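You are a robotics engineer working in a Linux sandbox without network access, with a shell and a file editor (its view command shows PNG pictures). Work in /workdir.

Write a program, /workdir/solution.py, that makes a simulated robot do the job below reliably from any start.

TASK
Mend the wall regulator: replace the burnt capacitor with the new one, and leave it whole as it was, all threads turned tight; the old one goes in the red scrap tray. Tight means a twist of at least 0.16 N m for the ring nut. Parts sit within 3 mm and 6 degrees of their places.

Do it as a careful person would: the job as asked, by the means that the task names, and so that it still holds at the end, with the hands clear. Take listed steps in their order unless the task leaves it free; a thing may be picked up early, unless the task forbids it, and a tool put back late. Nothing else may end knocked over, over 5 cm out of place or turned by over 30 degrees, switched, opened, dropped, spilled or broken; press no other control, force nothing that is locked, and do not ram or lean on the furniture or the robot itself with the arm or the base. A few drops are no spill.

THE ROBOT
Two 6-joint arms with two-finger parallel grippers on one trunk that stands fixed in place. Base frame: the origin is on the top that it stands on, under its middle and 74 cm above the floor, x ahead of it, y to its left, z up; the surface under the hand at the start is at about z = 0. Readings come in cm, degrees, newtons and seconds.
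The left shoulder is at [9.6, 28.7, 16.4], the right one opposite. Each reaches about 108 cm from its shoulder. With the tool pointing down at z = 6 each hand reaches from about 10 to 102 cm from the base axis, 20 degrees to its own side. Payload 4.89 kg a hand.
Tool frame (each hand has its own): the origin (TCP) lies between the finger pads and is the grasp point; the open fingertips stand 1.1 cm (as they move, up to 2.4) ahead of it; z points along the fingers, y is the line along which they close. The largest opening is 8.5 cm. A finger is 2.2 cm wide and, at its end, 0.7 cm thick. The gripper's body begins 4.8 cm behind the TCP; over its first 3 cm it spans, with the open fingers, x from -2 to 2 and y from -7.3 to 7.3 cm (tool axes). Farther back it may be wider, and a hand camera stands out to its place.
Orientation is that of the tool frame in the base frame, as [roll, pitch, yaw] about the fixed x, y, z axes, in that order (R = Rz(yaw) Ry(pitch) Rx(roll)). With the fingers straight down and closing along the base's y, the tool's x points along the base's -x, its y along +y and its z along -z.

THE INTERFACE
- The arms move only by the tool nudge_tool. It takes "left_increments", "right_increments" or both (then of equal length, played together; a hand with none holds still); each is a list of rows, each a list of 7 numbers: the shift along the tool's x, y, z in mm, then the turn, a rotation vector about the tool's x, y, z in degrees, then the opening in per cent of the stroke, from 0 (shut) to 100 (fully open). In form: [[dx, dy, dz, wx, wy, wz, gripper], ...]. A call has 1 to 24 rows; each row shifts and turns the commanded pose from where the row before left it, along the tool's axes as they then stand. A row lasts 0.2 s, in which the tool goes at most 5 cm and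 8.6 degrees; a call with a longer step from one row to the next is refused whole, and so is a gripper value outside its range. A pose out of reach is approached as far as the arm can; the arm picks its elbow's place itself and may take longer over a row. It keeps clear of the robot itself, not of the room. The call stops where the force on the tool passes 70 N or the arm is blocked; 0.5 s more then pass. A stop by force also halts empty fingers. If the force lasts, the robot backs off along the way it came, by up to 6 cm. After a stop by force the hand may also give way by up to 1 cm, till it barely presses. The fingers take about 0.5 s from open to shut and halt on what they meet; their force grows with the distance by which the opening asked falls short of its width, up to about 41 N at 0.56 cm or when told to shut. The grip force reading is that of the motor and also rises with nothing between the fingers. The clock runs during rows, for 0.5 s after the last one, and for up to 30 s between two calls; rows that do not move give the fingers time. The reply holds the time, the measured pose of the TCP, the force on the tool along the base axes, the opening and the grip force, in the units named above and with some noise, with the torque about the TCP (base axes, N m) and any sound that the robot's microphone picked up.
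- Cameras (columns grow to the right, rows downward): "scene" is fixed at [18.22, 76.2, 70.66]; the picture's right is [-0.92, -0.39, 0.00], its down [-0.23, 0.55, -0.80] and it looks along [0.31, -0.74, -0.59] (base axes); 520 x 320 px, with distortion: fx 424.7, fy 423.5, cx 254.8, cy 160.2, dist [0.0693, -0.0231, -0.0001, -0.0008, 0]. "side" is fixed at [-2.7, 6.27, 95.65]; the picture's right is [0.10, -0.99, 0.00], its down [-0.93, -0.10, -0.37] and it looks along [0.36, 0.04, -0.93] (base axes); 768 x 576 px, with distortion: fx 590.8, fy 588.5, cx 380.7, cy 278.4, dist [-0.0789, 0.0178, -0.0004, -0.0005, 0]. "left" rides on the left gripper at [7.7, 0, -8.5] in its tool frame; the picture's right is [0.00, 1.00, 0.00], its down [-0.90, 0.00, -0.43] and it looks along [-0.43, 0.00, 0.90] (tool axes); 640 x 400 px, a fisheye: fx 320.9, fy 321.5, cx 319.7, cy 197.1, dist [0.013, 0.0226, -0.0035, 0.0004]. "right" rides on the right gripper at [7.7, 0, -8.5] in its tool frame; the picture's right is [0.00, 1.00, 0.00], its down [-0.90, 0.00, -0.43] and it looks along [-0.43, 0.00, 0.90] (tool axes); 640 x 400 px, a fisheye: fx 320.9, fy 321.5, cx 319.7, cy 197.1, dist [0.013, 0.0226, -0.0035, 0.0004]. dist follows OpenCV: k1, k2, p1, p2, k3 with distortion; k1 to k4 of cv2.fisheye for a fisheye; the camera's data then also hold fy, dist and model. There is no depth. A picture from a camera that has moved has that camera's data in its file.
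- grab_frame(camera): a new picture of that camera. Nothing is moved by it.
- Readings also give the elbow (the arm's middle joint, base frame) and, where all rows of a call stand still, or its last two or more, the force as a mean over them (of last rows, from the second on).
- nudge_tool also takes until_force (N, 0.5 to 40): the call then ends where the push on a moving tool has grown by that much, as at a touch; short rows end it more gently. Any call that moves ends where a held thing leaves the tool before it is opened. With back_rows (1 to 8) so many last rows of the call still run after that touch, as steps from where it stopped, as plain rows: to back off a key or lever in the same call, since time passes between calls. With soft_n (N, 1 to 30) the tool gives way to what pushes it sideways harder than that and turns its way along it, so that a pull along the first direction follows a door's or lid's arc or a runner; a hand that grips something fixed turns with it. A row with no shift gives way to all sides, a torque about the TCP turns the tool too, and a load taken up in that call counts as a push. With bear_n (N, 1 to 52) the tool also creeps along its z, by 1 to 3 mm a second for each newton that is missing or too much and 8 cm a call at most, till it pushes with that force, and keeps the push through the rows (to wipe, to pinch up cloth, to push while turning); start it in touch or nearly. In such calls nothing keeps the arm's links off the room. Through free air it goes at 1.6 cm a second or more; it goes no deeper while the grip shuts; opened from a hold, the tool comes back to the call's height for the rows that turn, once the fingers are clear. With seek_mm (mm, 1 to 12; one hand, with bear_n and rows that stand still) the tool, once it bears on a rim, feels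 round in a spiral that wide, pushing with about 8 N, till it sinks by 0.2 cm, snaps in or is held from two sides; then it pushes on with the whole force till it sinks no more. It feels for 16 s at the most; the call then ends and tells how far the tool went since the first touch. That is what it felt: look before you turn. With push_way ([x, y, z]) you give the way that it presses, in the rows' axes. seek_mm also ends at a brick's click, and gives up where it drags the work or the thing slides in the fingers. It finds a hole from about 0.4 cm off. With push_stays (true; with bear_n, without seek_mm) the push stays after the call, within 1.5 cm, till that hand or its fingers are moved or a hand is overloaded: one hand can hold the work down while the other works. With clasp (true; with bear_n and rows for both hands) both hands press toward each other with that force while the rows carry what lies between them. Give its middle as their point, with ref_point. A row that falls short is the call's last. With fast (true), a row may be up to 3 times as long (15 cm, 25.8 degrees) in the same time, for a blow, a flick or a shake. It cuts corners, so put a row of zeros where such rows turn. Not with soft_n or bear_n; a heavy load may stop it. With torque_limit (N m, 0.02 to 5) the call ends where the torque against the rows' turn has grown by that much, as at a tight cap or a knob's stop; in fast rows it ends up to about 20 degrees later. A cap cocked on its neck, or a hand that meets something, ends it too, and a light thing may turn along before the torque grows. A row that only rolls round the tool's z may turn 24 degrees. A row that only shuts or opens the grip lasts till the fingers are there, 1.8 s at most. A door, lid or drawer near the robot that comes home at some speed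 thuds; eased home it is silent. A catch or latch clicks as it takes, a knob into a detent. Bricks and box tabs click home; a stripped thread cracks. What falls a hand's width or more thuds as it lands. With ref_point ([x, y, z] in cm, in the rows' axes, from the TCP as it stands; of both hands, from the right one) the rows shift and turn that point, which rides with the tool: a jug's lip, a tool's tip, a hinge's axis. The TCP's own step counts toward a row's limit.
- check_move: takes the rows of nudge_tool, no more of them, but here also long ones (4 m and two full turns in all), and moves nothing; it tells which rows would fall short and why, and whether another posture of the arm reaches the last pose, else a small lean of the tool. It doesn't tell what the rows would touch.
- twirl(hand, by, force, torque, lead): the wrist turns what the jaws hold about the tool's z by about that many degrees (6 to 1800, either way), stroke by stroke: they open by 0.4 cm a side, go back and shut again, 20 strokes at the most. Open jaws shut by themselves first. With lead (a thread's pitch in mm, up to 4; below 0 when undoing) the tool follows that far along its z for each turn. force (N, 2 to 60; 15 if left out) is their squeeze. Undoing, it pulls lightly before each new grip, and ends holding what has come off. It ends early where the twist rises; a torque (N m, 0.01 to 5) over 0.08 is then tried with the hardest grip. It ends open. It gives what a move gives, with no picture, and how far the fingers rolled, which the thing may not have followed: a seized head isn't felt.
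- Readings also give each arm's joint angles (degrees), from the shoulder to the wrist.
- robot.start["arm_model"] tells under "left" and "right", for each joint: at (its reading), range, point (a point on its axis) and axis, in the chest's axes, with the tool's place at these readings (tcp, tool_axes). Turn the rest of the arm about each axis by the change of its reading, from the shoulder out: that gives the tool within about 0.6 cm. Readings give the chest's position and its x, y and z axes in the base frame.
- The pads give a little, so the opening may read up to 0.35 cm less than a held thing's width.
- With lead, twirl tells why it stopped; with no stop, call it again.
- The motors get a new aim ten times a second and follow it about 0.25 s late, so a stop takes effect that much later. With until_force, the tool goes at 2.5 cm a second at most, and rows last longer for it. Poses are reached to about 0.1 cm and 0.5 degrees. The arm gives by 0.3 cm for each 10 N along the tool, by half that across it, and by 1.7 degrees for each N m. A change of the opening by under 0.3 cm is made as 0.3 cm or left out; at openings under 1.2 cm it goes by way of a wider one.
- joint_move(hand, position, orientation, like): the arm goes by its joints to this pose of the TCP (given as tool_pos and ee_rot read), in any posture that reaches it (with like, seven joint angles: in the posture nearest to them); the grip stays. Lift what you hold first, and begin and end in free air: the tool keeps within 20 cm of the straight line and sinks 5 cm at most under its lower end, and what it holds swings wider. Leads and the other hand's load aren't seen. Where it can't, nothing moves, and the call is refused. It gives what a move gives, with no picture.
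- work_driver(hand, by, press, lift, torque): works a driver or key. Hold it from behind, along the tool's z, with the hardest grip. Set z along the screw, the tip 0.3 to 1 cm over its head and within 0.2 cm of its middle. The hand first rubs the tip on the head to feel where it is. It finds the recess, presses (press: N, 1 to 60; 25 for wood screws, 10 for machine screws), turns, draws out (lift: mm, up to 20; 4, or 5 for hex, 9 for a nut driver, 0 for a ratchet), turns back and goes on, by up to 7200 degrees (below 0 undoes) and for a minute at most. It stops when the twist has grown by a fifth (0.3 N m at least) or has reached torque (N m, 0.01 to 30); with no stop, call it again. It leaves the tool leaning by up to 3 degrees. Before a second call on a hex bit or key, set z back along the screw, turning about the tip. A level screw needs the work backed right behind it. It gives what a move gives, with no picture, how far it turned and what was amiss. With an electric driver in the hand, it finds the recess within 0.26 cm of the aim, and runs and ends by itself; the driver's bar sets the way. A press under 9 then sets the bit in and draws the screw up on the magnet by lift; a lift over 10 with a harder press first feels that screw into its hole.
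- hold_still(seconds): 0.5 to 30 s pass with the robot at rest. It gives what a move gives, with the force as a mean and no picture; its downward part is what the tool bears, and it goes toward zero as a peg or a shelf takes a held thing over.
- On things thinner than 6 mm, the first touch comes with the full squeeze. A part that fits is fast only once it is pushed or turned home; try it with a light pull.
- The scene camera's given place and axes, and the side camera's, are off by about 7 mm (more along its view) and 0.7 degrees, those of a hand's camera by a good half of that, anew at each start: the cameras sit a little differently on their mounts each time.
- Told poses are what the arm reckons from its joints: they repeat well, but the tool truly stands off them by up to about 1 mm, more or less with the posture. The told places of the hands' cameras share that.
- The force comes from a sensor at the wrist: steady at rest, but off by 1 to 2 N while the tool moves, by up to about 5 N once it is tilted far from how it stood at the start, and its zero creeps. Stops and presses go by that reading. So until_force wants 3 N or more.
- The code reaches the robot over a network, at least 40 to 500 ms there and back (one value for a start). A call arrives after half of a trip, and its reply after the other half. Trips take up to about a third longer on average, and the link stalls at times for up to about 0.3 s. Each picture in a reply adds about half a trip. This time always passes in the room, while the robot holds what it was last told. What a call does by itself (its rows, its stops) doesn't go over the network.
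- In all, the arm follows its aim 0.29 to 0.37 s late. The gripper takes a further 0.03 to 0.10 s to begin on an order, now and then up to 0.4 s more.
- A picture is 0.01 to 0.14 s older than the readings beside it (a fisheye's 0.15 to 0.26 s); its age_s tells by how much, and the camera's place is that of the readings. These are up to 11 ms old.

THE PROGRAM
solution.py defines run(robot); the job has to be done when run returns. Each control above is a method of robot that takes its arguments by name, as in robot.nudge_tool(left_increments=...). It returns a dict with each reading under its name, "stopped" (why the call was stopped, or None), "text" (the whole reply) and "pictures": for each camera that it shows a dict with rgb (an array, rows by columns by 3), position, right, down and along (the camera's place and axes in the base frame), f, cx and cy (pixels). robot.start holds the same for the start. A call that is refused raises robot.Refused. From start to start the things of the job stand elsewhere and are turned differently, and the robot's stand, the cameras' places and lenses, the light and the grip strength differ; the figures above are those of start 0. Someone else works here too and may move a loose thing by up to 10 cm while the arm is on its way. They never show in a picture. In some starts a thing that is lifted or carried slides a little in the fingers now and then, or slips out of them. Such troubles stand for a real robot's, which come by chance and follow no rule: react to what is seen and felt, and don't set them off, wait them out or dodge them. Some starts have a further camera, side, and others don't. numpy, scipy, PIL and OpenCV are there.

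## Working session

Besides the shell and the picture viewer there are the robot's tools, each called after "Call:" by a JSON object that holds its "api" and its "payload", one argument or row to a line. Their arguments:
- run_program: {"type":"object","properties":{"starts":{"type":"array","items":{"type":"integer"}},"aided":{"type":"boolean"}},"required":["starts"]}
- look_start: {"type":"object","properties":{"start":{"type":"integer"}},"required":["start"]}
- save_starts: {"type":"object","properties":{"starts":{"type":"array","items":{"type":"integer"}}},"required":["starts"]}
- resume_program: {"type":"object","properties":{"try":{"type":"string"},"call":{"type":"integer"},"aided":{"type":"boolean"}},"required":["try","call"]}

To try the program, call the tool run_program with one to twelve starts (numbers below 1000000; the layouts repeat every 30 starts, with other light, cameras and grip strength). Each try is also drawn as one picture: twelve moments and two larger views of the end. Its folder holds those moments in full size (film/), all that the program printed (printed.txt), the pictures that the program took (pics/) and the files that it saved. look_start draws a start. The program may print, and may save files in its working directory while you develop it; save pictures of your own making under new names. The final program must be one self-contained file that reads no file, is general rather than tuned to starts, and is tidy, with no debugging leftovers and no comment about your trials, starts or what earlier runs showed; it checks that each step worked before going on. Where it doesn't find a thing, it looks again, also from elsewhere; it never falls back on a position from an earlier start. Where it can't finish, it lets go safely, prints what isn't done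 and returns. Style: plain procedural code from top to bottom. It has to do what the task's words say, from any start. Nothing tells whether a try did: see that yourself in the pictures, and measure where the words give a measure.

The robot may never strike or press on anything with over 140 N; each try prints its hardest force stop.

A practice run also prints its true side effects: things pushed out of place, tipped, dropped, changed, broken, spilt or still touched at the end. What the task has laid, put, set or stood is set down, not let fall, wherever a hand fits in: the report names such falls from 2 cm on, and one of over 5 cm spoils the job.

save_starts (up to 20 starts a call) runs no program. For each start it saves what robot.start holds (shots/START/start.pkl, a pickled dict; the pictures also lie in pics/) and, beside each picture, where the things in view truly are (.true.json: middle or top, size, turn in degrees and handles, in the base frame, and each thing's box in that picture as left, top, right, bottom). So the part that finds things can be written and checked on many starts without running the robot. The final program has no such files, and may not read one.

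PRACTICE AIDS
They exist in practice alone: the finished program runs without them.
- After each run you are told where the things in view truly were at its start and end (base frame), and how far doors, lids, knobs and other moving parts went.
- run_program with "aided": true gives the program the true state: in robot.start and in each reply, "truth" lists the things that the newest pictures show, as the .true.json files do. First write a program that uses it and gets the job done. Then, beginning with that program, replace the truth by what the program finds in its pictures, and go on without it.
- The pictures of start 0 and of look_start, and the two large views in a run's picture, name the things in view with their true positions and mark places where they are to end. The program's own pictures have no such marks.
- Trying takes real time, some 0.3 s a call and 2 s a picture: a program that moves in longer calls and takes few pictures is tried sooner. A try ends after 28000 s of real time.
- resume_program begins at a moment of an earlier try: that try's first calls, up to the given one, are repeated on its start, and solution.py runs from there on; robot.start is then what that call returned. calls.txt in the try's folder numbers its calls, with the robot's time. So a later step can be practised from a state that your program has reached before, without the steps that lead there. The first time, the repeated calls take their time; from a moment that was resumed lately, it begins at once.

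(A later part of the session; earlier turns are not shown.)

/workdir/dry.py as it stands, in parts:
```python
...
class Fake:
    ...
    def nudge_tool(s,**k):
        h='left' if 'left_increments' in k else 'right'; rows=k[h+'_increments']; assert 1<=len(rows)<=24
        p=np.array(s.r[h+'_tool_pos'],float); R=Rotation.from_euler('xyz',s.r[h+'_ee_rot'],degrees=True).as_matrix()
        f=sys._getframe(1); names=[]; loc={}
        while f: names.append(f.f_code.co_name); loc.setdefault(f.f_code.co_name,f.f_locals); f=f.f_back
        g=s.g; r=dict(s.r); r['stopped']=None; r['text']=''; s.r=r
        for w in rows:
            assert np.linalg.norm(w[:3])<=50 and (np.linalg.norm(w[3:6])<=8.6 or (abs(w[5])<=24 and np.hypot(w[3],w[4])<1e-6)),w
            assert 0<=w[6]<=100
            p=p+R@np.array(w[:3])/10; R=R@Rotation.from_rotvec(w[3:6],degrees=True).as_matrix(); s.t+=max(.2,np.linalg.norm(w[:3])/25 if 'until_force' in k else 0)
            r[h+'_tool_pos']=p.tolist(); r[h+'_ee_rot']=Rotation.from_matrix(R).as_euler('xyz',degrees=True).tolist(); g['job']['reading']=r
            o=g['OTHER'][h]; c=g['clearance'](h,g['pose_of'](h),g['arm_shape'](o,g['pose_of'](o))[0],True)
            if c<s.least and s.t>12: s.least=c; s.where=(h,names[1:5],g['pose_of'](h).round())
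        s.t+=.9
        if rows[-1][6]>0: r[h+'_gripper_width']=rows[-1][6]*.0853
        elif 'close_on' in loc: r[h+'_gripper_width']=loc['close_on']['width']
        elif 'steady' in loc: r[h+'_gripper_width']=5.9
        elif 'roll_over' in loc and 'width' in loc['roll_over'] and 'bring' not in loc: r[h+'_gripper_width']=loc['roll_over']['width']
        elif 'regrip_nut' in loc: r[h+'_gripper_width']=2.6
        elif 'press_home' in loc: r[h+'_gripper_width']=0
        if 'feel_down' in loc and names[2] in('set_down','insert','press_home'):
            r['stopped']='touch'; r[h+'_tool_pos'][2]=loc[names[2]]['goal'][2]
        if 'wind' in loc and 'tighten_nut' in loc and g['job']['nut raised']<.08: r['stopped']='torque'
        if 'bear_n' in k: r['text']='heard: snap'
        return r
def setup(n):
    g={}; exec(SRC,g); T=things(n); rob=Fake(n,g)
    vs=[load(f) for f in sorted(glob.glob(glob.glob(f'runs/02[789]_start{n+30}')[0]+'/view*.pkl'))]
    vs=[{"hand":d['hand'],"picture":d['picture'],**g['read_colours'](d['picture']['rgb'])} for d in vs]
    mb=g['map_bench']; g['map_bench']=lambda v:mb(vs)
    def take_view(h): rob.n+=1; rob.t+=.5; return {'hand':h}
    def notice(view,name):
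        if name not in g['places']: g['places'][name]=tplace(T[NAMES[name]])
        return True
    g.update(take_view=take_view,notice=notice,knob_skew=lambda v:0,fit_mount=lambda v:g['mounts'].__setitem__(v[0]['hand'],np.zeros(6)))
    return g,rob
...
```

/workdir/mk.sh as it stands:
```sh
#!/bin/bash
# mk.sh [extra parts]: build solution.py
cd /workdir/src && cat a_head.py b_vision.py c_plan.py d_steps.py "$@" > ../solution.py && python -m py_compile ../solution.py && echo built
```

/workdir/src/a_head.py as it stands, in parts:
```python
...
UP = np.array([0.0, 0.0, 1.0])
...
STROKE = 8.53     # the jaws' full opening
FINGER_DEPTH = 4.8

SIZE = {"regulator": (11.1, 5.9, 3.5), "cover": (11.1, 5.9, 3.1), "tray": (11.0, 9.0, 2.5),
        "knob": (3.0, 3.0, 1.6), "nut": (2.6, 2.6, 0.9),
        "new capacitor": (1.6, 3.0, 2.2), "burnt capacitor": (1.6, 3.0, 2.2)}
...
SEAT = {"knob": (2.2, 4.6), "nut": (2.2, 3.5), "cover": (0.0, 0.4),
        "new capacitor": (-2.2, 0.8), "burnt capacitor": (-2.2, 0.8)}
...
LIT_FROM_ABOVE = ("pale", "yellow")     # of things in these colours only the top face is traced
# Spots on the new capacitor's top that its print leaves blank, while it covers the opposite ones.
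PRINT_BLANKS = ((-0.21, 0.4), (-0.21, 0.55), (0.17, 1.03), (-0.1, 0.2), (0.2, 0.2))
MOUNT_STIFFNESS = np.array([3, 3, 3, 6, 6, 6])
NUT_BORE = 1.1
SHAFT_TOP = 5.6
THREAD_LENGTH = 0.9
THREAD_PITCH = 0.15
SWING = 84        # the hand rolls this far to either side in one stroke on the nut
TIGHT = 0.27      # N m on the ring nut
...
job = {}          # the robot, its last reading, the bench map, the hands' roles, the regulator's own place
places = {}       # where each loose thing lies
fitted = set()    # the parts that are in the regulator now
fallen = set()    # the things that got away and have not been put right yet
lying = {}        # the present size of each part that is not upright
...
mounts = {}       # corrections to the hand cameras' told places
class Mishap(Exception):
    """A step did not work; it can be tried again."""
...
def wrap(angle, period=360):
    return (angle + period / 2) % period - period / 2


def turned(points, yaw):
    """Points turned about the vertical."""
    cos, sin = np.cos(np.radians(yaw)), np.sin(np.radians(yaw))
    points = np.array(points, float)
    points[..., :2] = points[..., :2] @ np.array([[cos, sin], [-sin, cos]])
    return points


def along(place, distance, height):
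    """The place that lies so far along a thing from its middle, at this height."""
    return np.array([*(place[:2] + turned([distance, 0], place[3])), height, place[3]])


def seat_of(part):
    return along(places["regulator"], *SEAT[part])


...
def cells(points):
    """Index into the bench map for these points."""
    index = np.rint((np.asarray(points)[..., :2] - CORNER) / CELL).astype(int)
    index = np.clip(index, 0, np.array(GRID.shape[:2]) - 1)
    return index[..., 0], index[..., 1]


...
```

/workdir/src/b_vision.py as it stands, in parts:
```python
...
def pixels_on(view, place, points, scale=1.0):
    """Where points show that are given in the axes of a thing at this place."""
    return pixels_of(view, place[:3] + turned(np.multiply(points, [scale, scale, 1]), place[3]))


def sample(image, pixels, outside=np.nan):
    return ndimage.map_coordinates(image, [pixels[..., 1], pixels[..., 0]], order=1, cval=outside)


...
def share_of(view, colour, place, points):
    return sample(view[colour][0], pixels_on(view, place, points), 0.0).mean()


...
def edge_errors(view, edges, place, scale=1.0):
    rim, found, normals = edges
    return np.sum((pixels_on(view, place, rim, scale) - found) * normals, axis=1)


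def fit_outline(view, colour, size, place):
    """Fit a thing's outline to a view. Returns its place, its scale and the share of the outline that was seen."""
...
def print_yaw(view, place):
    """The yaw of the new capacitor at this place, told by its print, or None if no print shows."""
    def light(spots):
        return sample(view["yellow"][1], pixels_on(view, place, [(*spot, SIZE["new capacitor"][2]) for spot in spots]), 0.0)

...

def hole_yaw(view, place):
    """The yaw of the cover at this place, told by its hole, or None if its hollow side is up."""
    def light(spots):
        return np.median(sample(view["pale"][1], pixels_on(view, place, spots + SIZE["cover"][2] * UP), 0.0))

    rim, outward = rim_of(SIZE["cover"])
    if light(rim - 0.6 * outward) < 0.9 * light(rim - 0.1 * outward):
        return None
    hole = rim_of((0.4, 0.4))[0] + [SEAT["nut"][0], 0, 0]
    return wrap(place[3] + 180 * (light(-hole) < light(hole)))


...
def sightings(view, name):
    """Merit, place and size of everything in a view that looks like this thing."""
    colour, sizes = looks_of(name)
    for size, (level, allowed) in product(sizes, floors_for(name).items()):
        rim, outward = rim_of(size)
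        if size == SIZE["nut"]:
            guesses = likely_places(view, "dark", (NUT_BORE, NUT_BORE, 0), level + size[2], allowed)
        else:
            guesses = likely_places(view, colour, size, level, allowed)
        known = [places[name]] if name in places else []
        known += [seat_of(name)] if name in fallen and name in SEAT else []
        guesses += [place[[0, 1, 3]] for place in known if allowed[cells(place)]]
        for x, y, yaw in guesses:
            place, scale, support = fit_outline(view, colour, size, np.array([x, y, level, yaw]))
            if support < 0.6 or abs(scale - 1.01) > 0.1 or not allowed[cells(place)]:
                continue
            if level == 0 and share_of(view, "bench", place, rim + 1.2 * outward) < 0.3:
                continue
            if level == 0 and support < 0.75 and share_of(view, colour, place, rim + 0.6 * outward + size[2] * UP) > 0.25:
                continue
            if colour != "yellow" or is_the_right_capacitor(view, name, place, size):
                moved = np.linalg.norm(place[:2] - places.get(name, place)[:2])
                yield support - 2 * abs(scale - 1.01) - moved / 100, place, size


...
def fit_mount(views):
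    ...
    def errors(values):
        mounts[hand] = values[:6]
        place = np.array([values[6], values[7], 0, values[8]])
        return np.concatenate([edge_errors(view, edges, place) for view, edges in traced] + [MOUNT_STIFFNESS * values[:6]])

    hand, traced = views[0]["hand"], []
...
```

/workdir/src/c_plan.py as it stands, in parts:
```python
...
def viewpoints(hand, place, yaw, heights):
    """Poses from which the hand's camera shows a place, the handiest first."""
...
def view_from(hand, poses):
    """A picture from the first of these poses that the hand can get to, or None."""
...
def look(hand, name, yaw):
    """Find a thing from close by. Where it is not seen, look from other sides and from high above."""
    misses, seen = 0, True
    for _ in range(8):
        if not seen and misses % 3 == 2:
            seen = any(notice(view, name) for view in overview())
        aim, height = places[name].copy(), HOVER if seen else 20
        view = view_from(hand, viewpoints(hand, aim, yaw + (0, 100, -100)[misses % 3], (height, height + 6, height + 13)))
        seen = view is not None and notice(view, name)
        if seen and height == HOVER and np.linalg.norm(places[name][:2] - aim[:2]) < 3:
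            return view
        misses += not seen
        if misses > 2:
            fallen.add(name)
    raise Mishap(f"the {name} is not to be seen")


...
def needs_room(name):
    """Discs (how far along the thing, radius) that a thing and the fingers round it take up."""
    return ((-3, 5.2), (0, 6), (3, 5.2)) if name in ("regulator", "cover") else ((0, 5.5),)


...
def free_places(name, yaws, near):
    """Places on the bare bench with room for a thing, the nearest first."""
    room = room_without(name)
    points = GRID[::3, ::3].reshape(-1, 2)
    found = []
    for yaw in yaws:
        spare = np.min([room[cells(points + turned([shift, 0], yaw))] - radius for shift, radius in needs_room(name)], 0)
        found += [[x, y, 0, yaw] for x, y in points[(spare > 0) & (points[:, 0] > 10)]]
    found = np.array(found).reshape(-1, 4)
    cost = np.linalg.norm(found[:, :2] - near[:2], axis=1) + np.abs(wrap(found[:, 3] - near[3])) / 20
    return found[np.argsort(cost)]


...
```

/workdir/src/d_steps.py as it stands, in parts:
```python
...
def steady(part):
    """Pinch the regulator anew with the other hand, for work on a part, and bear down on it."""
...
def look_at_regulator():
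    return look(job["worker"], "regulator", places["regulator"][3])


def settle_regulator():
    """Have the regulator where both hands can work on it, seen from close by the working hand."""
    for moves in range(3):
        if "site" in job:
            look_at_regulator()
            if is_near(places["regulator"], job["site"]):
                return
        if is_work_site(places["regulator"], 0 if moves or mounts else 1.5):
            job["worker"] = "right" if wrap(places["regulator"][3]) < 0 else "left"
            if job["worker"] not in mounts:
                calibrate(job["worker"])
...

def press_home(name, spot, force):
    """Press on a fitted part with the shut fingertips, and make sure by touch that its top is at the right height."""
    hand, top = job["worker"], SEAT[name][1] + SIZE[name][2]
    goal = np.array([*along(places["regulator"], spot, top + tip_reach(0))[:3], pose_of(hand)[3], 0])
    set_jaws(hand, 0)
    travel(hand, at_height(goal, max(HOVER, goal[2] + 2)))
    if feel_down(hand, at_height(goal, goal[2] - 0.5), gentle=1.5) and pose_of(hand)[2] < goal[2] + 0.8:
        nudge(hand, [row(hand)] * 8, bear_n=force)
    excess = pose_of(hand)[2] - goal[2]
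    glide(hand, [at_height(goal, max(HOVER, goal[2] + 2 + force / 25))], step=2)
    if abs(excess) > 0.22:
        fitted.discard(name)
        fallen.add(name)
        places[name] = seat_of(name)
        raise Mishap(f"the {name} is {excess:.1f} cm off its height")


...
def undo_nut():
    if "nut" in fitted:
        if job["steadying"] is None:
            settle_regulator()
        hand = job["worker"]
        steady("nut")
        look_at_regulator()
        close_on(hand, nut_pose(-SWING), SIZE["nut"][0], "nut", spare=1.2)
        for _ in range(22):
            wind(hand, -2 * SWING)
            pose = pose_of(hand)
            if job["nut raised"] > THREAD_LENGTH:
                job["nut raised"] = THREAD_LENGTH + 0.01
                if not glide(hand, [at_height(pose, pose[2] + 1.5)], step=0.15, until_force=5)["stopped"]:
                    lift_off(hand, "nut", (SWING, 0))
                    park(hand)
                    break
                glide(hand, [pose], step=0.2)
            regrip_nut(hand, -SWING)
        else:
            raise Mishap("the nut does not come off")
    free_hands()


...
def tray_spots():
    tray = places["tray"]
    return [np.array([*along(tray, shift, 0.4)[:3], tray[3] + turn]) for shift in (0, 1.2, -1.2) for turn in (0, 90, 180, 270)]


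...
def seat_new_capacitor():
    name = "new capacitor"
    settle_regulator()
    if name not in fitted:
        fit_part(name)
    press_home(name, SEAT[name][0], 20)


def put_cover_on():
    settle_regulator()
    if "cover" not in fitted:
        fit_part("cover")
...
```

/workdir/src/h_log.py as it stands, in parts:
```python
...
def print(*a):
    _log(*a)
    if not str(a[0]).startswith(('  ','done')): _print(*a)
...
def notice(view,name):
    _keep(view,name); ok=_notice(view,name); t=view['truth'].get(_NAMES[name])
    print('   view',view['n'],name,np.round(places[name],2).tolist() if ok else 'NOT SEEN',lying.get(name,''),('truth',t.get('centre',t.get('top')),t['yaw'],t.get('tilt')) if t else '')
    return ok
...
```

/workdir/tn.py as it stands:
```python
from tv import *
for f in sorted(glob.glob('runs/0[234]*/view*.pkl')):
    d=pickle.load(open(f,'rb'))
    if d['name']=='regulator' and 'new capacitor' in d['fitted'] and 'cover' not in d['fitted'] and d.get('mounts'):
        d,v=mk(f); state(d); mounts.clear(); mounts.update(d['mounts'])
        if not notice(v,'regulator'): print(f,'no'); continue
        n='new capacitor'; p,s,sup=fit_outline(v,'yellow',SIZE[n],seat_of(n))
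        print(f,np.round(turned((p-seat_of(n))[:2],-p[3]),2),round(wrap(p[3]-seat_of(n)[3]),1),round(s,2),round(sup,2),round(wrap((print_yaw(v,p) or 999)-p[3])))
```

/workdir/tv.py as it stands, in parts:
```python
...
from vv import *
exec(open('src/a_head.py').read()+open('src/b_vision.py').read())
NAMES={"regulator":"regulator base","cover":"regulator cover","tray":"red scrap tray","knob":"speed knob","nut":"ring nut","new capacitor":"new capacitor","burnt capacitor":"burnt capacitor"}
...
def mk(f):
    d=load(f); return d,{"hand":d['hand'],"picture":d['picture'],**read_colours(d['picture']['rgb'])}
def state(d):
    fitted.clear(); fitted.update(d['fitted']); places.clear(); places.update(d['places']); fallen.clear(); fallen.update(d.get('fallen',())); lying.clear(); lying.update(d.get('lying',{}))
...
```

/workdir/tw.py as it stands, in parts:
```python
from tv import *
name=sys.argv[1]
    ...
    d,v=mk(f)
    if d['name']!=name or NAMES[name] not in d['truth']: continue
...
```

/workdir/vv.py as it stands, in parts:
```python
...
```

```bash
cd /workdir && python - <<'EOF'
def edit(p,pairs):
    s=open(p).read()
    for a,b in pairs:
        assert s.count(a)==1,(p,a,s.count(a))
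        s=s.replace(a,b)
    open(p,'w').write(s)
edit('src/a_head.py',[
('''FINGER_DEPTH = 4.8
''','''FINGER_DEPTH = 4.8     # from the TCP to the palm
'''),
('''# Spots on the new capacitor's top that its print leaves blank, while it covers the opposite ones.
PRINT_BLANKS = ((-0.21, 0.4), (-0.21, 0.55), (0.17, 1.03), (-0.1, 0.2), (0.2, 0.2))
MOUNT_STIFFNESS = np.array([3, 3, 3, 6, 6, 6])
''','''# Spots, from the middle of the print on the new capacitor, that are blank while the opposite ones are inked.
PRINT_BLANKS = np.array([[0.0, -0.6], [-0.15, -0.6], [-0.15, -0.45], [-0.2, 0.3], [-0.15, 1.05], [0.25, 1.0]])
MOUNT_STIFFNESS = np.array([3, 3, 3, 6, 6, 6])      # pixels of misfit per cm and per degree of a camera's correction
'''),
('''NUT_BORE = 1.1
SHAFT_TOP = 5.6
THREAD_LENGTH = 0.9
THREAD_PITCH = 0.15
''','''NUT_BORE = 1.1
SHAFT_TOP = 5.6
THREAD_LENGTH = 0.9
THREAD_PITCH = 0.15
'''),
])
s=open('src/b_vision.py').read()
a=s.index('    def light(spots):\n        return sample(view["yellow"]'); b=s.index('def hole_yaw')
s=s[:a]+'''    pitch = 0.05
    spots = pitch * np.stack(np.mgrid[-11:12, -25:26, 0:1], axis=-1)[:, :, 0] + SIZE["new capacitor"][2] * UP
    light = sample(view["yellow"][1], pixels_on(view, place, spots), 1.0)
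    ink = np.maximum(1 - light / light[[0, -1]].mean(axis=0), 0)
    if ink[8:15].mean() < 0.05:
        return None
    middle = np.array(ndimage.center_of_mass(ink))
    blank, inked = (sample(ink.T, middle + side * PRINT_BLANKS / pitch, 0.0).sum() for side in (1, -1))
    return wrap(place[3] + 180 * (blank > inked))


'''+s[b:]
open('src/b_vision.py','w').write(s)
edit('src/b_vision.py',[
('''            if level == 0 and share_of(view, "bench", place, rim + 1.2 * outward) < 0.3:
                continue
            if level == 0 and support < 0.75 and share_of(view, colour, place, rim + 0.6 * outward + size[2] * UP) > 0.25:
                continue
''','''            hemmed_in = share_of(view, "bench", place, rim + 1.2 * outward) < 0.3
            spills_over = share_of(view, colour, place, rim + 0.6 * outward + size[2] * UP) > 0.25
            if level == 0 and (hemmed_in or (spills_over and support < 0.75)):
                continue
'''),
('''        return np.concatenate([edge_errors(view, edges, place) for view, edges in traced] + [MOUNT_STIFFNESS * values[:6]])
''','''        misfits = [edge_errors(view, edges, place) for view, edges in traced]
        return np.concatenate([*misfits, MOUNT_STIFFNESS * values[:6]])
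'''),
])
edit('src/c_plan.py',[
('''        view = view_from(hand, viewpoints(hand, aim, yaw + (0, 100, -100)[misses % 3], (height, height + 6, height + 13)))
''','''        side = yaw + (0, 100, -100)[misses % 3]
        view = view_from(hand, viewpoints(hand, aim, side, (height, height + 6, height + 13)))
'''),
('''        spare = np.min([room[cells(points + turned([shift, 0], yaw))] - radius for shift, radius in needs_room(name)], 0)
        found += [[x, y, 0, yaw] for x, y in points[(spare > 0) & (points[:, 0] > 10)]]
''','''        roomy = [room[cells(points + turned([shift, 0], yaw))] > radius for shift, radius in needs_room(name)]
        found += [[x, y, 0, yaw] for x, y in points[np.all(roomy, axis=0) & (points[:, 0] > 10)]]
'''),
])
edit('src/d_steps.py',[
('''    return [np.array([*along(tray, shift, 0.4)[:3], tray[3] + turn]) for shift in (0, 1.2, -1.2) for turn in (0, 90, 180, 270)]
''','''    return [along(tray, shift, 0.4) + [0, 0, 0, turn] for shift in (0, 1.2, -1.2) for turn in range(0, 360, 90)]
'''),
('''    return look(job["worker"], "regulator", places["regulator"][3])


''','''    return look(job["worker"], "regulator", places["regulator"][3])


def steady_for_nut():
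    """Hold the regulator down, and see that it lies as the steadying hand took it to."""
    steady("nut")
    before = places["regulator"]
    look_at_regulator()
    if np.linalg.norm((places["regulator"] - before)[:2]) > 1:
        raise Mishap("the regulator has been moved")


'''),
('''        steady("nut")
        look_at_regulator()
        close_on''','''        steady_for_nut()
        close_on'''),
('''    steady("nut")
    look_at_regulator()
    hand = job["worker"]
''','''    steady_for_nut()
    hand = job["worker"]
'''),
('''    if abs(excess) > 0.22:
        fitted.discard(name)
        fallen.add(name)
        places[name] = seat_of(name)
        raise Mishap(f"the {name} is {excess:.1f} cm off its height")
''','''    if abs(excess) > 0.22:
        reject(name, f"is {excess:.1f} cm off its height")
'''),
('''def press_home(''','''def reject(name, fault):
    """Take a badly fitted part for one that has to be found and fitted anew."""
    fitted.discard(name)
    fallen.add(name)
    places[name] = seat_of(name)
    raise Mishap(f"the {name} {fault}")


def press_home('''),
('''    press_home(name, SEAT[name][0], 20)
''','''    press_home(name, SEAT[name][0], 20)
    view = look_at_regulator()
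    place, _, support = fit_outline(view, "yellow", SIZE[name], seat_of(name))
    if support < 0.4 or np.linalg.norm((place - seat_of(name))[:2]) > 0.35:
        reject(name, "is not in its socket")
'''),
])
EOF
./mk.sh; python tn.py; python tw.py "new capacitor" runs/032_start60 0 99 | cut -c1-150; sed -i "s/knob_skew=lambda v:0,/knob_skew=lambda v:0,fit_outline=lambda v,c,s,p:(p,1,1),/; s/        elif 'close_on' in loc/        elif 'pinch' in loc: r[h+'_gripper_width']=loc['pinch']['width']\n        elif 'close_on' in loc/" dry.py; (python dry.py $(seq 0 14) > v/d1.txt 2>&1 &) ; python dry.py $(seq 15 29) > v/d2.txt 2>&1; sleep 20; cat v/d1.txt v/d2.txt | cut -c1-200
```

```text
built
runs/030_start62/view016.pkl [ 0.01 -0.  ] 0.3 1.03 0.79 0
runs/031_start29/view016.pkl [0.03 0.06] 1.2 1.0 0.79 0
runs/031_start63/view019.pkl [0.01 0.03] 0.2 1.01 0.88 0
runs/031_start64/view017.pkl [0.01 0.11] 0.1 1.03 0.9 0
runs/031_start70/view022.pkl [-0.03  0.04] 0.1 1.02 0.88 0
runs/034_start60/view017.pkl [-0.04  0.04] -0.4 1.01 0.88 0
runs/036_start60/view005.pkl [-0.04  0.02] -0.3 1.02 0.76 0
runs/049_start92/view021.pkl [ 0.02 -0.01] -0.7 1.02 0.79 0
runs/049_start92/view026.pkl [0.05 0.11] 0.6 1.02 0.9 0
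runs/049_start92/view028.pkl [0.03 0.06] 0.9 1.0 0.95 0
038 cam [-6  3 18] -121.0 0 [(0.87, [-0.0, -0.1], 59, (1.6, 3.0, 2.2)), (0.7, [-0.6, 0.3], 149, (2.2, 1.6, 3.0))]
039 cam [-2 -5 18] -121.0 0 [(0.97, [-0.0, -0.1], 60, (1.6, 3.0, 2.2)), (0.97, [-0.0, -0.1], -120, (1.6, 3.0, 2.2)), (0.95, [-0.1, -0.1], 60, (2.2, 3.
040 cam [-10  -5  18] 43.0 90 [(0.92, [0.0, 0.1], 41, (2.2, 3.0, 1.6)), (0.7, [-0.6, -0.3], 41, (1.6, 3.0, 2.2))]
041 cam [-7 -1 18] 43.0 90 [(0.94, [-0.0, 0.1], 42, (2.2, 3.0, 1.6)), (0.94, [-0.0, 0.1], 42, (2.2, 3.0, 1.6)), (0.69, [-0.1, 0.2], 42, (1.6, 3.0, 2.2
042 cam [-7  0 18] 43.0 90 [(0.97, [-0.0, 0.0], 42, (2.2, 3.0, 1.6)), (0.97, [-0.0, 0.0], 42, (2.2, 3.0, 1.6)), (0.64, [-0.1, -0.4], 41, (2.2, 1.6, 3.
043 cam [ 2  5 18] -121.0 90 [(0.96, [-0.1, -0.1], 60, (2.2, 3.0, 1.6)), (0.96, [-0.1, -0.1], 60, (2.2, 3.0, 1.6)), (0.63, [-0.2, -0.2], 61, (1.6, 3.0
044 cam [ 3  4 18] 60.0 180 [(0.99, [-0.0, 0.2], 60, (1.6, 3.0, 2.2)), (0.99, [-0.0, 0.2], 60, (1.6, 3.0, 2.2)), (0.91, [-0.0, 0.2], 60, (2.2, 3.0, 1.
045 cam [ 3  5 18] -120.0 0 [(1.0, [-0.1, 0.2], 60, (1.6, 3.0, 2.2)), (1.0, [-0.1, 0.2], 60, (1.6, 3.0, 2.2)), (0.94, [-0.1, 0.3], 60, (2.2, 3.0, 1.6)
047 cam [-2 -5 18] -120.0 0 [(0.98, [-0.1, -0.0], 60, (1.6, 3.0, 2.2)), (0.98, [-0.1, -0.0], -120, (1.6, 3.0, 2.2)), (0.92, [-0.1, -0.1], 60, (2.2, 3.
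0 cpu 2 sim 495 pics 26 least 2.0  12 
1 cpu 4 sim 546 pics 29 least 1.0  16 
2 cpu 2 sim 495 pics 26 least 1.2  12 
3 cpu 9 sim 579 pics 31 least 0.7  18 
4 cpu 3 sim 545 pics 29 least 1.0  16 
5 cpu 3 sim 527 pics 29 least 2.1  16 
6 cpu 3 sim 532 pics 29 least 1.6  16 
7 cpu 3 sim 553 pics 29 least 2.1  16 
8 cpu 5 sim 540 pics 29 least 0.3  16 
9 cpu 5 sim 545 pics 29 least 0.9  16 
10 cpu 9 sim 611 pics 31 least 0.6  18 
11 cpu 2 sim 490 pics 26 least 2.0  12 
12 cpu 3 sim 542 pics 29 least 2.8  16 
13 cpu 5 sim 553 pics 29 least 1.5  16 
14 cpu 6 sim 539 pics 29 least 1.4  16 
15 cpu 3 sim 537 pics 29 least 1.7  16 
16 cpu 3 sim 519 pics 28 least 2.1  14 
17 cpu 3 sim 541 pics 29 least 1.0  16 
18 cpu 3 sim 543 pics 29 least 1.3  16 
19 cpu 2 sim 502 pics 26 least 0.9  12 
20 cpu 2 sim 504 pics 26 least 0.7  12 
21 cpu 2 sim 491 pics 26 least 3.2  12 
22 cpu 2 sim 494 pics 26 least 2.1  12 
23 cpu 4 sim 536 pics 29 least -0.1  16 
24 cpu 8 sim 559 pics 29 least 0.6  16 
25 cpu 3 sim 539 pics 29 least 2.3  16 
26 cpu 3 sim 531 pics 29 least 0.9  16 
27 cpu 3 sim 537 pics 29 least 1.1  16 
28 cpu 2 sim 500 pics 26 least 2.9  12 
29 cpu 2 sim 492 pics 26 least 1.7  12 
```

```bash
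cd /workdir && python - <<'EOF'
from tv import *
for i in (43,44,45):
    d,v=mk(f'runs/032_start60/view0{i}.pkl'); state(d); mounts.clear(); mounts.update(d['mounts']); n='new capacitor'
    print(notice(v,n),places[n].round(1),lying.get(n),d['truth'][n]['tilt'],d['truth'][n]['yaw'])
EOF
./mk.sh h_log.py
```

```text
True [33.5 -0.5  0.  60. ] (2.2, 3.0, 1.6) 90 -121.0
True [33.4 -0.2  0.  60.1] (1.6, 3.0, 2.2) 180 60.0
True [ 3.320e+01 -1.000e-01  0.000e+00 -1.197e+02] None 0 -120.0
built
```

Call:
{"api": "run_program", "payload": {
  "starts": [143,128,144,140,134,126]
}}

```text
start 143: the program ran to its end; ended at 719 s after 316 calls; force stops 0; side effects: none; picture: runs/050_start143/film.png
truly, at the start (base frame, cm): regulator base middle [23.4, 34.2, 2.8], turned -130.0 degrees; new capacitor middle [37.9, 8.6, 1.1], turned 137.0 degrees; regulator cover middle [23.4, 34.2, 1.9], turned -130.0 degrees; ring nut middle [22.0, 32.5, 3.9], turned -130.0 degrees; speed knob middle [22.0, 32.5, 5.4], turned -130.0 degrees; red scrap tray top [25.0, 13.9, 0.4], turned -131.0 degrees; regulator leaflet middle [53.4, 21.3, 13.3], turned -88.0 degrees; scrap tray middle [25.0, 13.9, 1.3], turned -131.0 degrees
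truly, at the end (base frame, cm): regulator base middle [23.5, 34.0, 2.8], turned -130.0 degrees; new capacitor middle [24.9, 35.7, 1.9], turned -129.0 degrees; regulator cover middle [23.5, 34.0, 1.9], turned -130.0 degrees; ring nut middle [22.1, 32.3, 3.9], turned -106.0 degrees; speed knob middle [22.1, 32.3, 5.4], turned -130.0 degrees; burnt capacitor middle [25.1, 13.9, 1.5], turned 139.0 degrees; red scrap tray top [25.0, 13.9, 0.4], turned -131.0 degrees; regulator leaflet middle [53.4, 21.3, 13.3], turned -88.0 degrees
real seconds 935 cpu 12

start 128: the program ran to its end; ended at 665 s after 298 calls; force stops 0; side effects: none; picture: runs/050_start128/film.png
truly, at the start (base frame, cm): regulator base middle [21.3, 20.3, 2.8], turned -66.0 degrees; new capacitor middle [39.1, 18.5, 1.1], turned -169.0 degrees; regulator cover middle [21.3, 20.3, 1.9], turned -66.0 degrees; ring nut middle [22.2, 18.3, 3.9], turned -66.0 degrees; speed knob middle [22.2, 18.3, 5.4], turned -66.0 degrees; red scrap tray top [21.7, 1.2, 0.4], turned 100.0 degrees; regulator leaflet middle [56.4, 18.8, 13.3], turned -95.0 degrees; scrap tray middle [21.7, 1.2, 1.3], turned 100.0 degrees
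truly, at the end (base frame, cm): regulator base middle [21.4, 20.5, 2.8], turned -66.0 degrees; new capacitor middle [20.5, 22.6, 1.9], turned -66.0 degrees; regulator cover middle [21.4, 20.5, 1.9], turned -66.0 degrees; ring nut middle [22.3, 18.5, 3.9], turned -3.0 degrees; speed knob middle [22.3, 18.5, 5.4], turned -65.0 degrees; burnt capacitor middle [21.7, 1.4, 1.5], turned 100.0 degrees; red scrap tray top [21.7, 1.2, 0.4], turned 100.0 degrees; regulator leaflet middle [56.4, 18.8, 13.3], turned -95.0 degrees
real seconds 823 cpu 13

start 144: the program ran to its end; ended at 769 s after 330 calls; force stops 0; side effects: none; picture: runs/050_start144/film.png
truly, at the start (base frame, cm): regulator base middle [31.9, 24.5, 2.8], turned -70.0 degrees; new capacitor middle [11.9, 3.9, 1.1], turned 175.0 degrees; regulator cover middle [31.9, 24.5, 1.9], turned -70.0 degrees; ring nut middle [32.7, 22.5, 3.9], turned -70.0 degrees; speed knob middle [32.7, 22.5, 5.4], turned -70.0 degrees; red scrap tray top [30.3, 4.7, 0.4], turned -97.0 degrees; regulator leaflet middle [52.4, 30.8, 13.3], turned -94.0 degrees; scrap tray middle [30.3, 4.7, 1.3], turned -97.0 degrees
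truly, at the end (base frame, cm): regulator base middle [31.6, 23.9, 2.8], turned -70.0 degrees; new capacitor middle [30.9, 26.0, 1.9], turned -70.0 degrees; regulator cover middle [31.6, 24.0, 1.9], turned -70.0 degrees; ring nut middle [32.4, 21.9, 3.9], turned -9.0 degrees; speed knob middle [32.4, 21.9, 5.4], turned -70.0 degrees; burnt capacitor middle [28.8, 9.3, 1.5], turned 80.0 degrees; red scrap tray top [29.7, 4.8, 0.4], turned -98.0 degrees; regulator leaflet middle [52.4, 30.8, 13.3], turned -94.0 degrees
put the cover on: the cover stops 0.8 cm above its seat
real seconds 950 cpu 18

start 140: the program ran to its end; ended at 615 s after 276 calls; force stops 0; side effects: none; picture: runs/050_start140/film.png
truly, at the start (base frame, cm): regulator base middle [23.6, 13.6, 2.8], turned -127.0 degrees; new capacitor middle [37.1, -8.2, 1.1], turned -120.0 degrees; regulator cover middle [23.6, 13.6, 1.9], turned -127.0 degrees; ring nut middle [22.3, 11.9, 3.9], turned -127.0 degrees; speed knob middle [22.3, 11.9, 5.4], turned -127.0 degrees; red scrap tray top [25.1, -3.5, 0.4], turned 125.0 degrees; regulator leaflet middle [55.4, -1.0, 13.3], turned -101.0 degrees; scrap tray middle [25.1, -3.5, 1.3], turned 125.0 degrees
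truly, at the end (base frame, cm): regulator base middle [23.6, 14.1, 2.8], turned -129.0 degrees; new capacitor middle [24.9, 15.8, 1.9], turned -128.0 degrees; regulator cover middle [23.6, 14.1, 1.9], turned -129.0 degrees; ring nut middle [22.2, 12.4, 3.9], turned -95.0 degrees; speed knob middle [22.2, 12.4, 5.4], turned -128.0 degrees; burnt capacitor middle [25.0, -3.2, 1.5], turned 125.0 degrees; red scrap tray top [25.1, -3.5, 0.4], turned 125.0 degrees
real seconds 823 cpu 10

start 134: the program ran to its end; ended at 636 s after 299 calls; force stops 0; side effects: none; picture: runs/050_start134/film.png
truly, at the start (base frame, cm): regulator base middle [30.0, 15.9, 2.8], turned -85.0 degrees; new capacitor middle [26.3, 6.8, 1.1], turned 8.0 degrees; regulator cover middle [30.0, 15.9, 1.9], turned -85.0 degrees; ring nut middle [30.2, 13.7, 3.9], turned -85.0 degrees; speed knob middle [30.2, 13.7, 5.4], turned -85.0 degrees; red scrap tray top [16.8, 17.1, 0.4], turned 132.0 degrees; regulator leaflet middle [48.7, 20.6, 13.3], turned -93.0 degrees; scrap tray middle [16.8, 17.1, 1.3], turned 132.0 degrees
truly, at the end (base frame, cm): regulator base middle [29.9, 16.0, 2.8], turned -86.0 degrees; new capacitor middle [29.7, 18.2, 1.9], turned -86.0 degrees; regulator cover middle [29.9, 16.0, 1.9], turned -86.0 degrees; ring nut middle [30.0, 13.8, 3.9], turned -29.0 degrees; speed knob middle [30.0, 13.8, 5.4], turned -86.0 degrees; burnt capacitor middle [16.6, 17.1, 1.5], turned -48.0 degrees; red scrap tray top [16.8, 17.1, 0.4], turned 132.0 degrees; regulator leaflet middle [48.7, 20.6, 13.3], turned -93.0 degrees
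real seconds 803 cpu 14

start 126: the program ran to its end; ended at 794 s after 324 calls; force stops 0; side effects: none; picture: runs/050_start126/film.png
truly, at the start (base frame, cm): regulator base middle [19.9, 9.2, 2.8], turned -83.0 degrees; new capacitor middle [23.9, 21.5, 1.1], turned -165.0 degrees; regulator cover middle [19.9, 9.2, 1.9], turned -83.0 degrees; ring nut middle [20.2, 7.1, 3.9], turned -83.0 degrees; speed knob middle [20.2, 7.1, 5.4], turned -83.0 degrees; red scrap tray top [23.7, -7.9, 0.4], turned -164.0 degrees; regulator leaflet middle [46.7, 23.3, 13.3], turned -71.0 degrees; scrap tray middle [23.7, -7.9, 1.3], turned -164.0 degrees
truly, at the end (base frame, cm): regulator base middle [20.1, 9.4, 2.8], turned -83.0 degrees; new capacitor middle [19.8, 11.6, 1.9], turned -83.0 degrees; regulator cover middle [20.1, 9.4, 1.9], turned -83.0 degrees; ring nut middle [20.4, 7.2, 3.9], turned 40.0 degrees; speed knob middle [20.4, 7.2, 5.4], turned -82.0 degrees; burnt capacitor middle [23.7, -7.8, 1.5], turned 16.0 degrees; red scrap tray top [23.7, -7.9, 0.4], turned -164.0 degrees; regulator leaflet middle [46.7, 23.3, 13.3], turned -71.0 degrees
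put the cover on: the fingers met something above the cover
real seconds 989 cpu 14
```

```bash
cd /workdir && grep -n -e ' view [0-9]' -e '^[a-zA-Z]' -e twirl -e skew runs/050_start144/log.txt | cut -c1-130; for s in 143 128 140 134 126; do echo $s $(grep twirl runs/050_start$s/log.txt | awk '{print $5}'); done
```

```text
6:   view 1 regulator [31.49, 23.99, 0.0, -69.92]  
7:   view 1 tray [29.83, 4.38, 0.0, 82.51]  
8:   view 1 new capacitor [11.69, 3.82, 0.0, 174.89]  
9:done: find the things
11:   view 3 regulator [31.7, 23.88, 0.0, -69.24]  
21:   view 4 regulator [32.68, 24.38, 0.0, -104.48]  
28:   view 9 regulator [32.15, 24.04, 0.0, -104.47]  
42:done: pull the knob off
48:   view 10 regulator [32.24, 23.99, 0.0, -103.7]  
86:done: undo the ring nut
89:   view 11 regulator [32.28, 23.95, 0.0, -103.8]  
98:done: lift the cover off
100:   view 12 tray [30.28, 4.59, 0.0, 83.14]  
102:   view 13 regulator [32.22, 23.93, 0.0, -103.72]  
112:   view 14 tray [30.29, 4.61, 0.0, 83.1]  
113:   view 14 burnt capacitor [30.25, 4.4, 0.4, 83.43]  
114:done: put the burnt capacitor in the tray
116:   view 15 regulator [32.16, 23.95, 0.0, -103.44]  
118:   view 16 new capacitor [11.84, 3.83, 0.0, 175.15]  
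133:   view 17 regulator [32.18, 23.91, 0.0, -103.25]  
134:done: seat the new capacitor
136:   view 18 regulator [32.18, 23.91, 0.0, -103.26]  
138:   view 19 cover [40.97, -0.45, 0.0, -103.56]  
148:put the cover on: the cover stops 0.8 cm above its seat
155:   view 20 regulator [35.0, 32.17, 0.0, -100.91]  
157:   view 21 regulator [35.02, 32.07, 0.0, -100.83]  
159:   view 22 regulator [35.02, 32.06, 0.0, -100.87]  
161:   view 23 cover [12.41, 11.42, 0.0, -103.71]  
175:done: put the cover on
177:   view 24 regulator [35.02, 32.16, 0.0, -100.7]  
184:   view 25 regulator [35.13, 32.15, 0.0, -100.63]  
186:   view 26 nut [19.95, 6.9, 0.0, -103.5]  
216:      t588 r twirl rolled 168.0 raised 0.06 [34.79, 30.03, 6.27, 175.7, -0.3] F [0.2, 1.8, -0.8] Tz 0.01 w 3.83 0.1  ['fingers
222:      t615 r twirl rolled 119.0 raised 0.01 [34.81, 30.05, 6.22, 254.6, -0.8] F [-0.8, 1.9, -0.8] Tz 0.01 w 3.83 0.1 STOP the 
228:      t639 r twirl rolled 36.0 raised -0.00 [34.82, 30.15, 6.24, 337.9, 0.2] F [-0.8, 2.1, -0.9] Tz 0.0 w 3.81 0.2 STOP the tw
234:      t660 r twirl rolled 0.0 raised -0.00 [34.86, 30.17, 6.27, 337.6, 0.1] F [-0.5, 1.7, -0.9] Tz 0.01 w 3.81 0.2 STOP the tw
240:      t681 r twirl rolled 0.0 raised -0.00 [34.88, 30.19, 6.2, 336.4, -0.2] F [0.0, 2.3, -0.8] Tz 0.01 w 3.81 0.1 STOP the twi
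245:done: tighten the ring nut
248:   view 27 regulator [35.25, 32.26, 0.0, -99.94]  
250:   view 28 knob [21.51, 14.59, 0.0, -103.56]  
260:   view 29 regulator [35.25, 32.3, 0.0, -99.89]  
261:   skew -0.8722788044356662
268:   view 30 regulator [35.28, 32.34, 0.0, -99.91]  
269:   skew -0.15311932530590866
270:done: push the knob on
272:   view 31 regulator [35.27, 32.35, 0.0, -99.88]  
282:   view 32 regulator [31.57, 23.87, 0.0, -69.25]  
283:done: put the regulator back
285:   view 33 tray [29.68, 4.65, 0.0, 81.88]  
286:   view 33 burnt capacitor [28.7, 9.17, 0.4, 80.04]  
287:done: make sure of the scrap
289:done: draw the hands clear
290:real seconds 950 cpu 18
143 168.0 168.0 93.0 18.0 17.0 18.0 0.0 14.0
128 168.0 122.0 26.0 0.0 0.0
140 168.0 122.0 44.0 57.0 0.0 1.0
134 168.0 121.0 36.0 0.0 7.0
126 168.0 121.0 50.0 0.0 0.0
```

View /workdir/runs/050_start144/film.png

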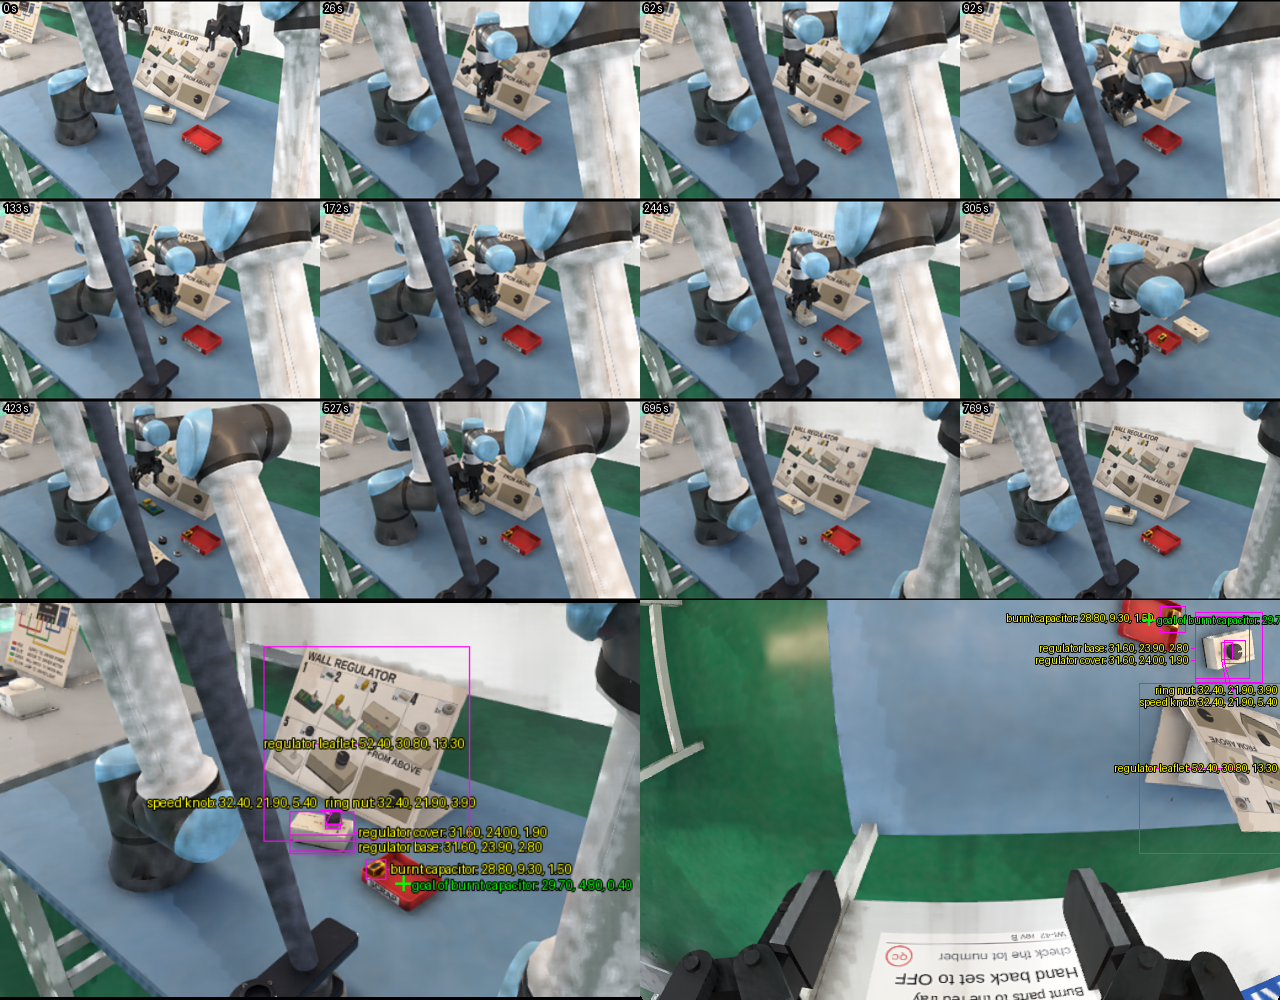

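```bash
cd /workdir && sed -n 135,176p runs/050_start144/log.txt | cut -c1-330; python vv.py v/t.png 2 0.9 runs/050_start144/view01[89].pkl runs/050_start144/view020.pkl runs/050_start144/view023.pkl
```

```text
      t352 r glide<view_from<look n4 [32.72, 26.4, 10.56, 256.4, 0.1] F [-0.5, 1.0, -0.5] Tz -0.01 w 8.48 0.1  
   view 18 regulator [32.18, 23.91, 0.0, -103.26]  
      t357 r glide<view_from<look n15 [41.63, 1.92, 10.62, 256.4, 0.1] F [-0.5, 0.9, -0.1] Tz 0.01 w 8.48 0.0  
   view 19 cover [40.97, -0.45, 0.0, -103.56]  
      t359 r glide<travel<close_on n2 [40.93, -0.39, 10.56, 256.4, 0.2] F [0.2, 0.8, -1.2] Tz 0.01 w 7.88 0.0  
      t363 r feel_down<close_on<take n8 [40.98, -0.49, 3.51, 256.4, 0.1] F [0.0, 1.0, 0.0] Tz 0.02 w 7.88 0.0  
      t365 r set_jaws<pinch<close_on n1 [40.98, -0.5, 3.54, 256.4, -0.2] F [0.2, 1.0, 0.1] Tz 0.02 w 5.89 42.6  
      t367 r glide<carry<insert n3 [40.97, -0.48, 6.8, 256.4, -0.2] F [-0.2, 0.9, -1.4] Tz -0.01 w 5.89 42.6  
      t375 r glide<carry<insert n31 [32.25, 23.89, 9.81, 256.5, -0.2] F [-0.9, -0.4, -1.0] Tz 0.0 w 5.89 42.7  
      t377 r feel_down<insert<fit_part n16 [32.29, 23.93, 8.8, 256.5, -0.1] F [0.4, 1.6, 0.4] Tz 0.01 w 5.89 42.8 STOP stopped in row 3 (right hand): the force on the tool changed by as much as was asked; the  
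      t378 r insert<fit_part<put_cover_on n3 [32.27, 23.93, 8.69, 256.5, 0.7] F [-1.6, -3.0, 10.5] Tz 0.01 w 5.89 42.7  
      t384 r insert<fit_part<put_cover_on n3 [32.5, 23.76, 7.44, 256.7, -3.5] F [0.4, 0.6, 0.7] Tz -0.01 w 5.89 42.9 STOP stopped in row 3 (right hand): it sank and bears again, or is held from two sides; the com ['the right tool went since the first touch: [0.21, -0.16, -1.23]']
      t401 r insert<fit_part<put_cover_on n3 [32.22, 23.16, 4.65, 256.09, 0.3] F [-0.6, 1.5, 0.4] Tz 0.0 w 5.89 42.8 STOP stopped in row 3 (right hand): it sank and bears again, or is held from two sides; the com ['the right tool went since the first touch: [-0.31, -0.68, -2.73]']
put the cover on: the cover stops 0.8 cm above its seat
      t404 r glide<carry<set_down n4 [32.25, 23.15, 9.82, 256.1, 0.1] F [-0.4, 0.9, -1.6] Tz -0.01 w 5.89 42.8  
      t409 r glide<carry<set_down n17 [12.5, 11.55, 5.76, 256.1, 0.1] F [-0.5, 0.6, -0.5] Tz 0.0 w 5.89 42.8  
      t410 r feel_down<set_down<park n8 [12.48, 11.59, 4.58, 256.1, -0.0] F [-0.8, 1.8, 0.4] Tz 0.02 w 5.89 42.6 STOP stopped in row 3 (right hand): the force on the tool changed by as much as was asked; the  
      t412 r set_jaws<let_go<set_down n1 [12.48, 11.58, 4.58, 256.1, -0.0] F [-0.8, 1.4, -0.6] Tz 0.01 w 7.48 0.0  
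      t413 r glide<let_go<set_down n3 [12.56, 11.6, 10.48, 256.1, -0.0] F [-0.1, 1.4, -1.1] Tz -0.01 w 7.48 0.1  
      t416 r glide<view_from<look n9 [32.79, 26.32, 10.45, 256.6, -0.2] F [-1.1, 0.8, -0.4] Tz 0.0 w 8.53 0.0  
   view 20 regulator [35.0, 32.17, 0.0, -100.91]  
      t419 r glide<view_from<look n5 [35.57, 34.58, 10.49, 256.6, -0.2] F [-0.3, 1.4, -0.6] Tz 0.01 w 8.53 0.0  
   view 21 regulator [35.02, 32.07, 0.0, -100.83]  
      t422 r glide<view_from<look n4 [35.49, 34.48, 10.49, 259.1, -0.2] F [-0.4, 0.9, -0.2] Tz 0.0 w 8.53 0.1  
   view 22 regulator [35.02, 32.06, 0.0, -100.87]  
      t427 r glide<view_from<look n17 [13.11, 13.91, 10.53, 256.2, -0.2] F [0.2, 0.9, -0.2] Tz 0.01 w 8.53 0.0  
   view 23 cover [12.41, 11.42, 0.0, -103.71]  
      t429 r glide<travel<close_on n2 [12.42, 11.43, 10.5, 256.2, 0.0] F [-0.4, 1.6, -0.5] Tz 0.01 w 7.91 0.0  
      t433 r feel_down<close_on<take n8 [12.46, 11.42, 3.48, 256.2, 0.0] F [-0.6, 1.2, 0.1] Tz 0.02 w 7.91 0.1  
      t435 r set_jaws<pinch<close_on n1 [12.45, 11.42, 3.5, 256.2, 0.0] F [0.0, 0.7, 0.1] Tz 0.01 w 5.89 42.6  
      t437 r glide<carry<insert n2 [12.43, 11.42, 5.84, 256.2, 0.0] F [0.2, 1.2, -1.4] Tz 0.0 w 5.89 43.0  
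      t443 r glide<carry<insert n23 [35.01, 32.08, 9.87, 259.2, 0.3] F [-0.9, 0.8, -0.6] Tz 0.0 w 5.89 42.1  
      t448 r feel_down<insert<fit_part n16 [35.03, 32.14, 3.9, 259.2, 0.0] F [-0.2, 1.6, 0.3] Tz 0.02 w 5.89 42.3 STOP stopped in row 16 (right hand): the force on the tool changed by as much as was asked; the 
      t449 r set_jaws<let_go<fit_part n1 [35.03, 32.14, 3.89, 259.2, -0.0] F [-0.2, 1.8, -0.5] Tz 0.02 w 6.89 0.0  
      t451 r glide<let_go<fit_part n4 [35.0, 32.1, 10.5, 259.2, -0.0] F [-0.8, 0.7, -1.0] Tz 0.0 w 6.89 0.1  
      t452 r set_jaws<press_home<put_cover_on n1 [35.0, 32.1, 10.5, 259.2, 0.0] F [-0.9, 0.8, -1.1] Tz -0.01 w 0.0 34.3  
      t453 r glide<travel<press_home n2 [35.18, 32.98, 10.53, 259.2, -0.1] F [-0.9, 1.7, -0.5] Tz 0.02 w 0.0 34.4  
      t457 r feel_down<press_home<put_cover_on n12 [35.22, 32.98, 5.91, 259.2, -0.0] F [-0.2, 2.2, 0.8] Tz 0.03 w 0.0 33.1 STOP stopped in row 12 (right hand): the force on the tool changed by as much as was asked; the 
      t460 r press_home<put_cover_on<attempt n8 [35.23, 33.0, 5.88, 259.2, -0.0] F [-2.4, -2.1, 13.9] Tz 0.0 w 0.0 32.8  
      t461 r glide<press_home<put_cover_on n3 [35.12, 33.03, 9.73, 259.2, -0.0] F [-0.8, 0.9, -1.7] Tz -0.01 w 0.0 34.5  
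done: put the cover on
      t463 r glide<view_from<look n4 [35.53, 34.5, 10.53, 259.2, -0.0] F [0.0, 1.0, -0.5] Tz 0.01 w 8.53 0.1  
```

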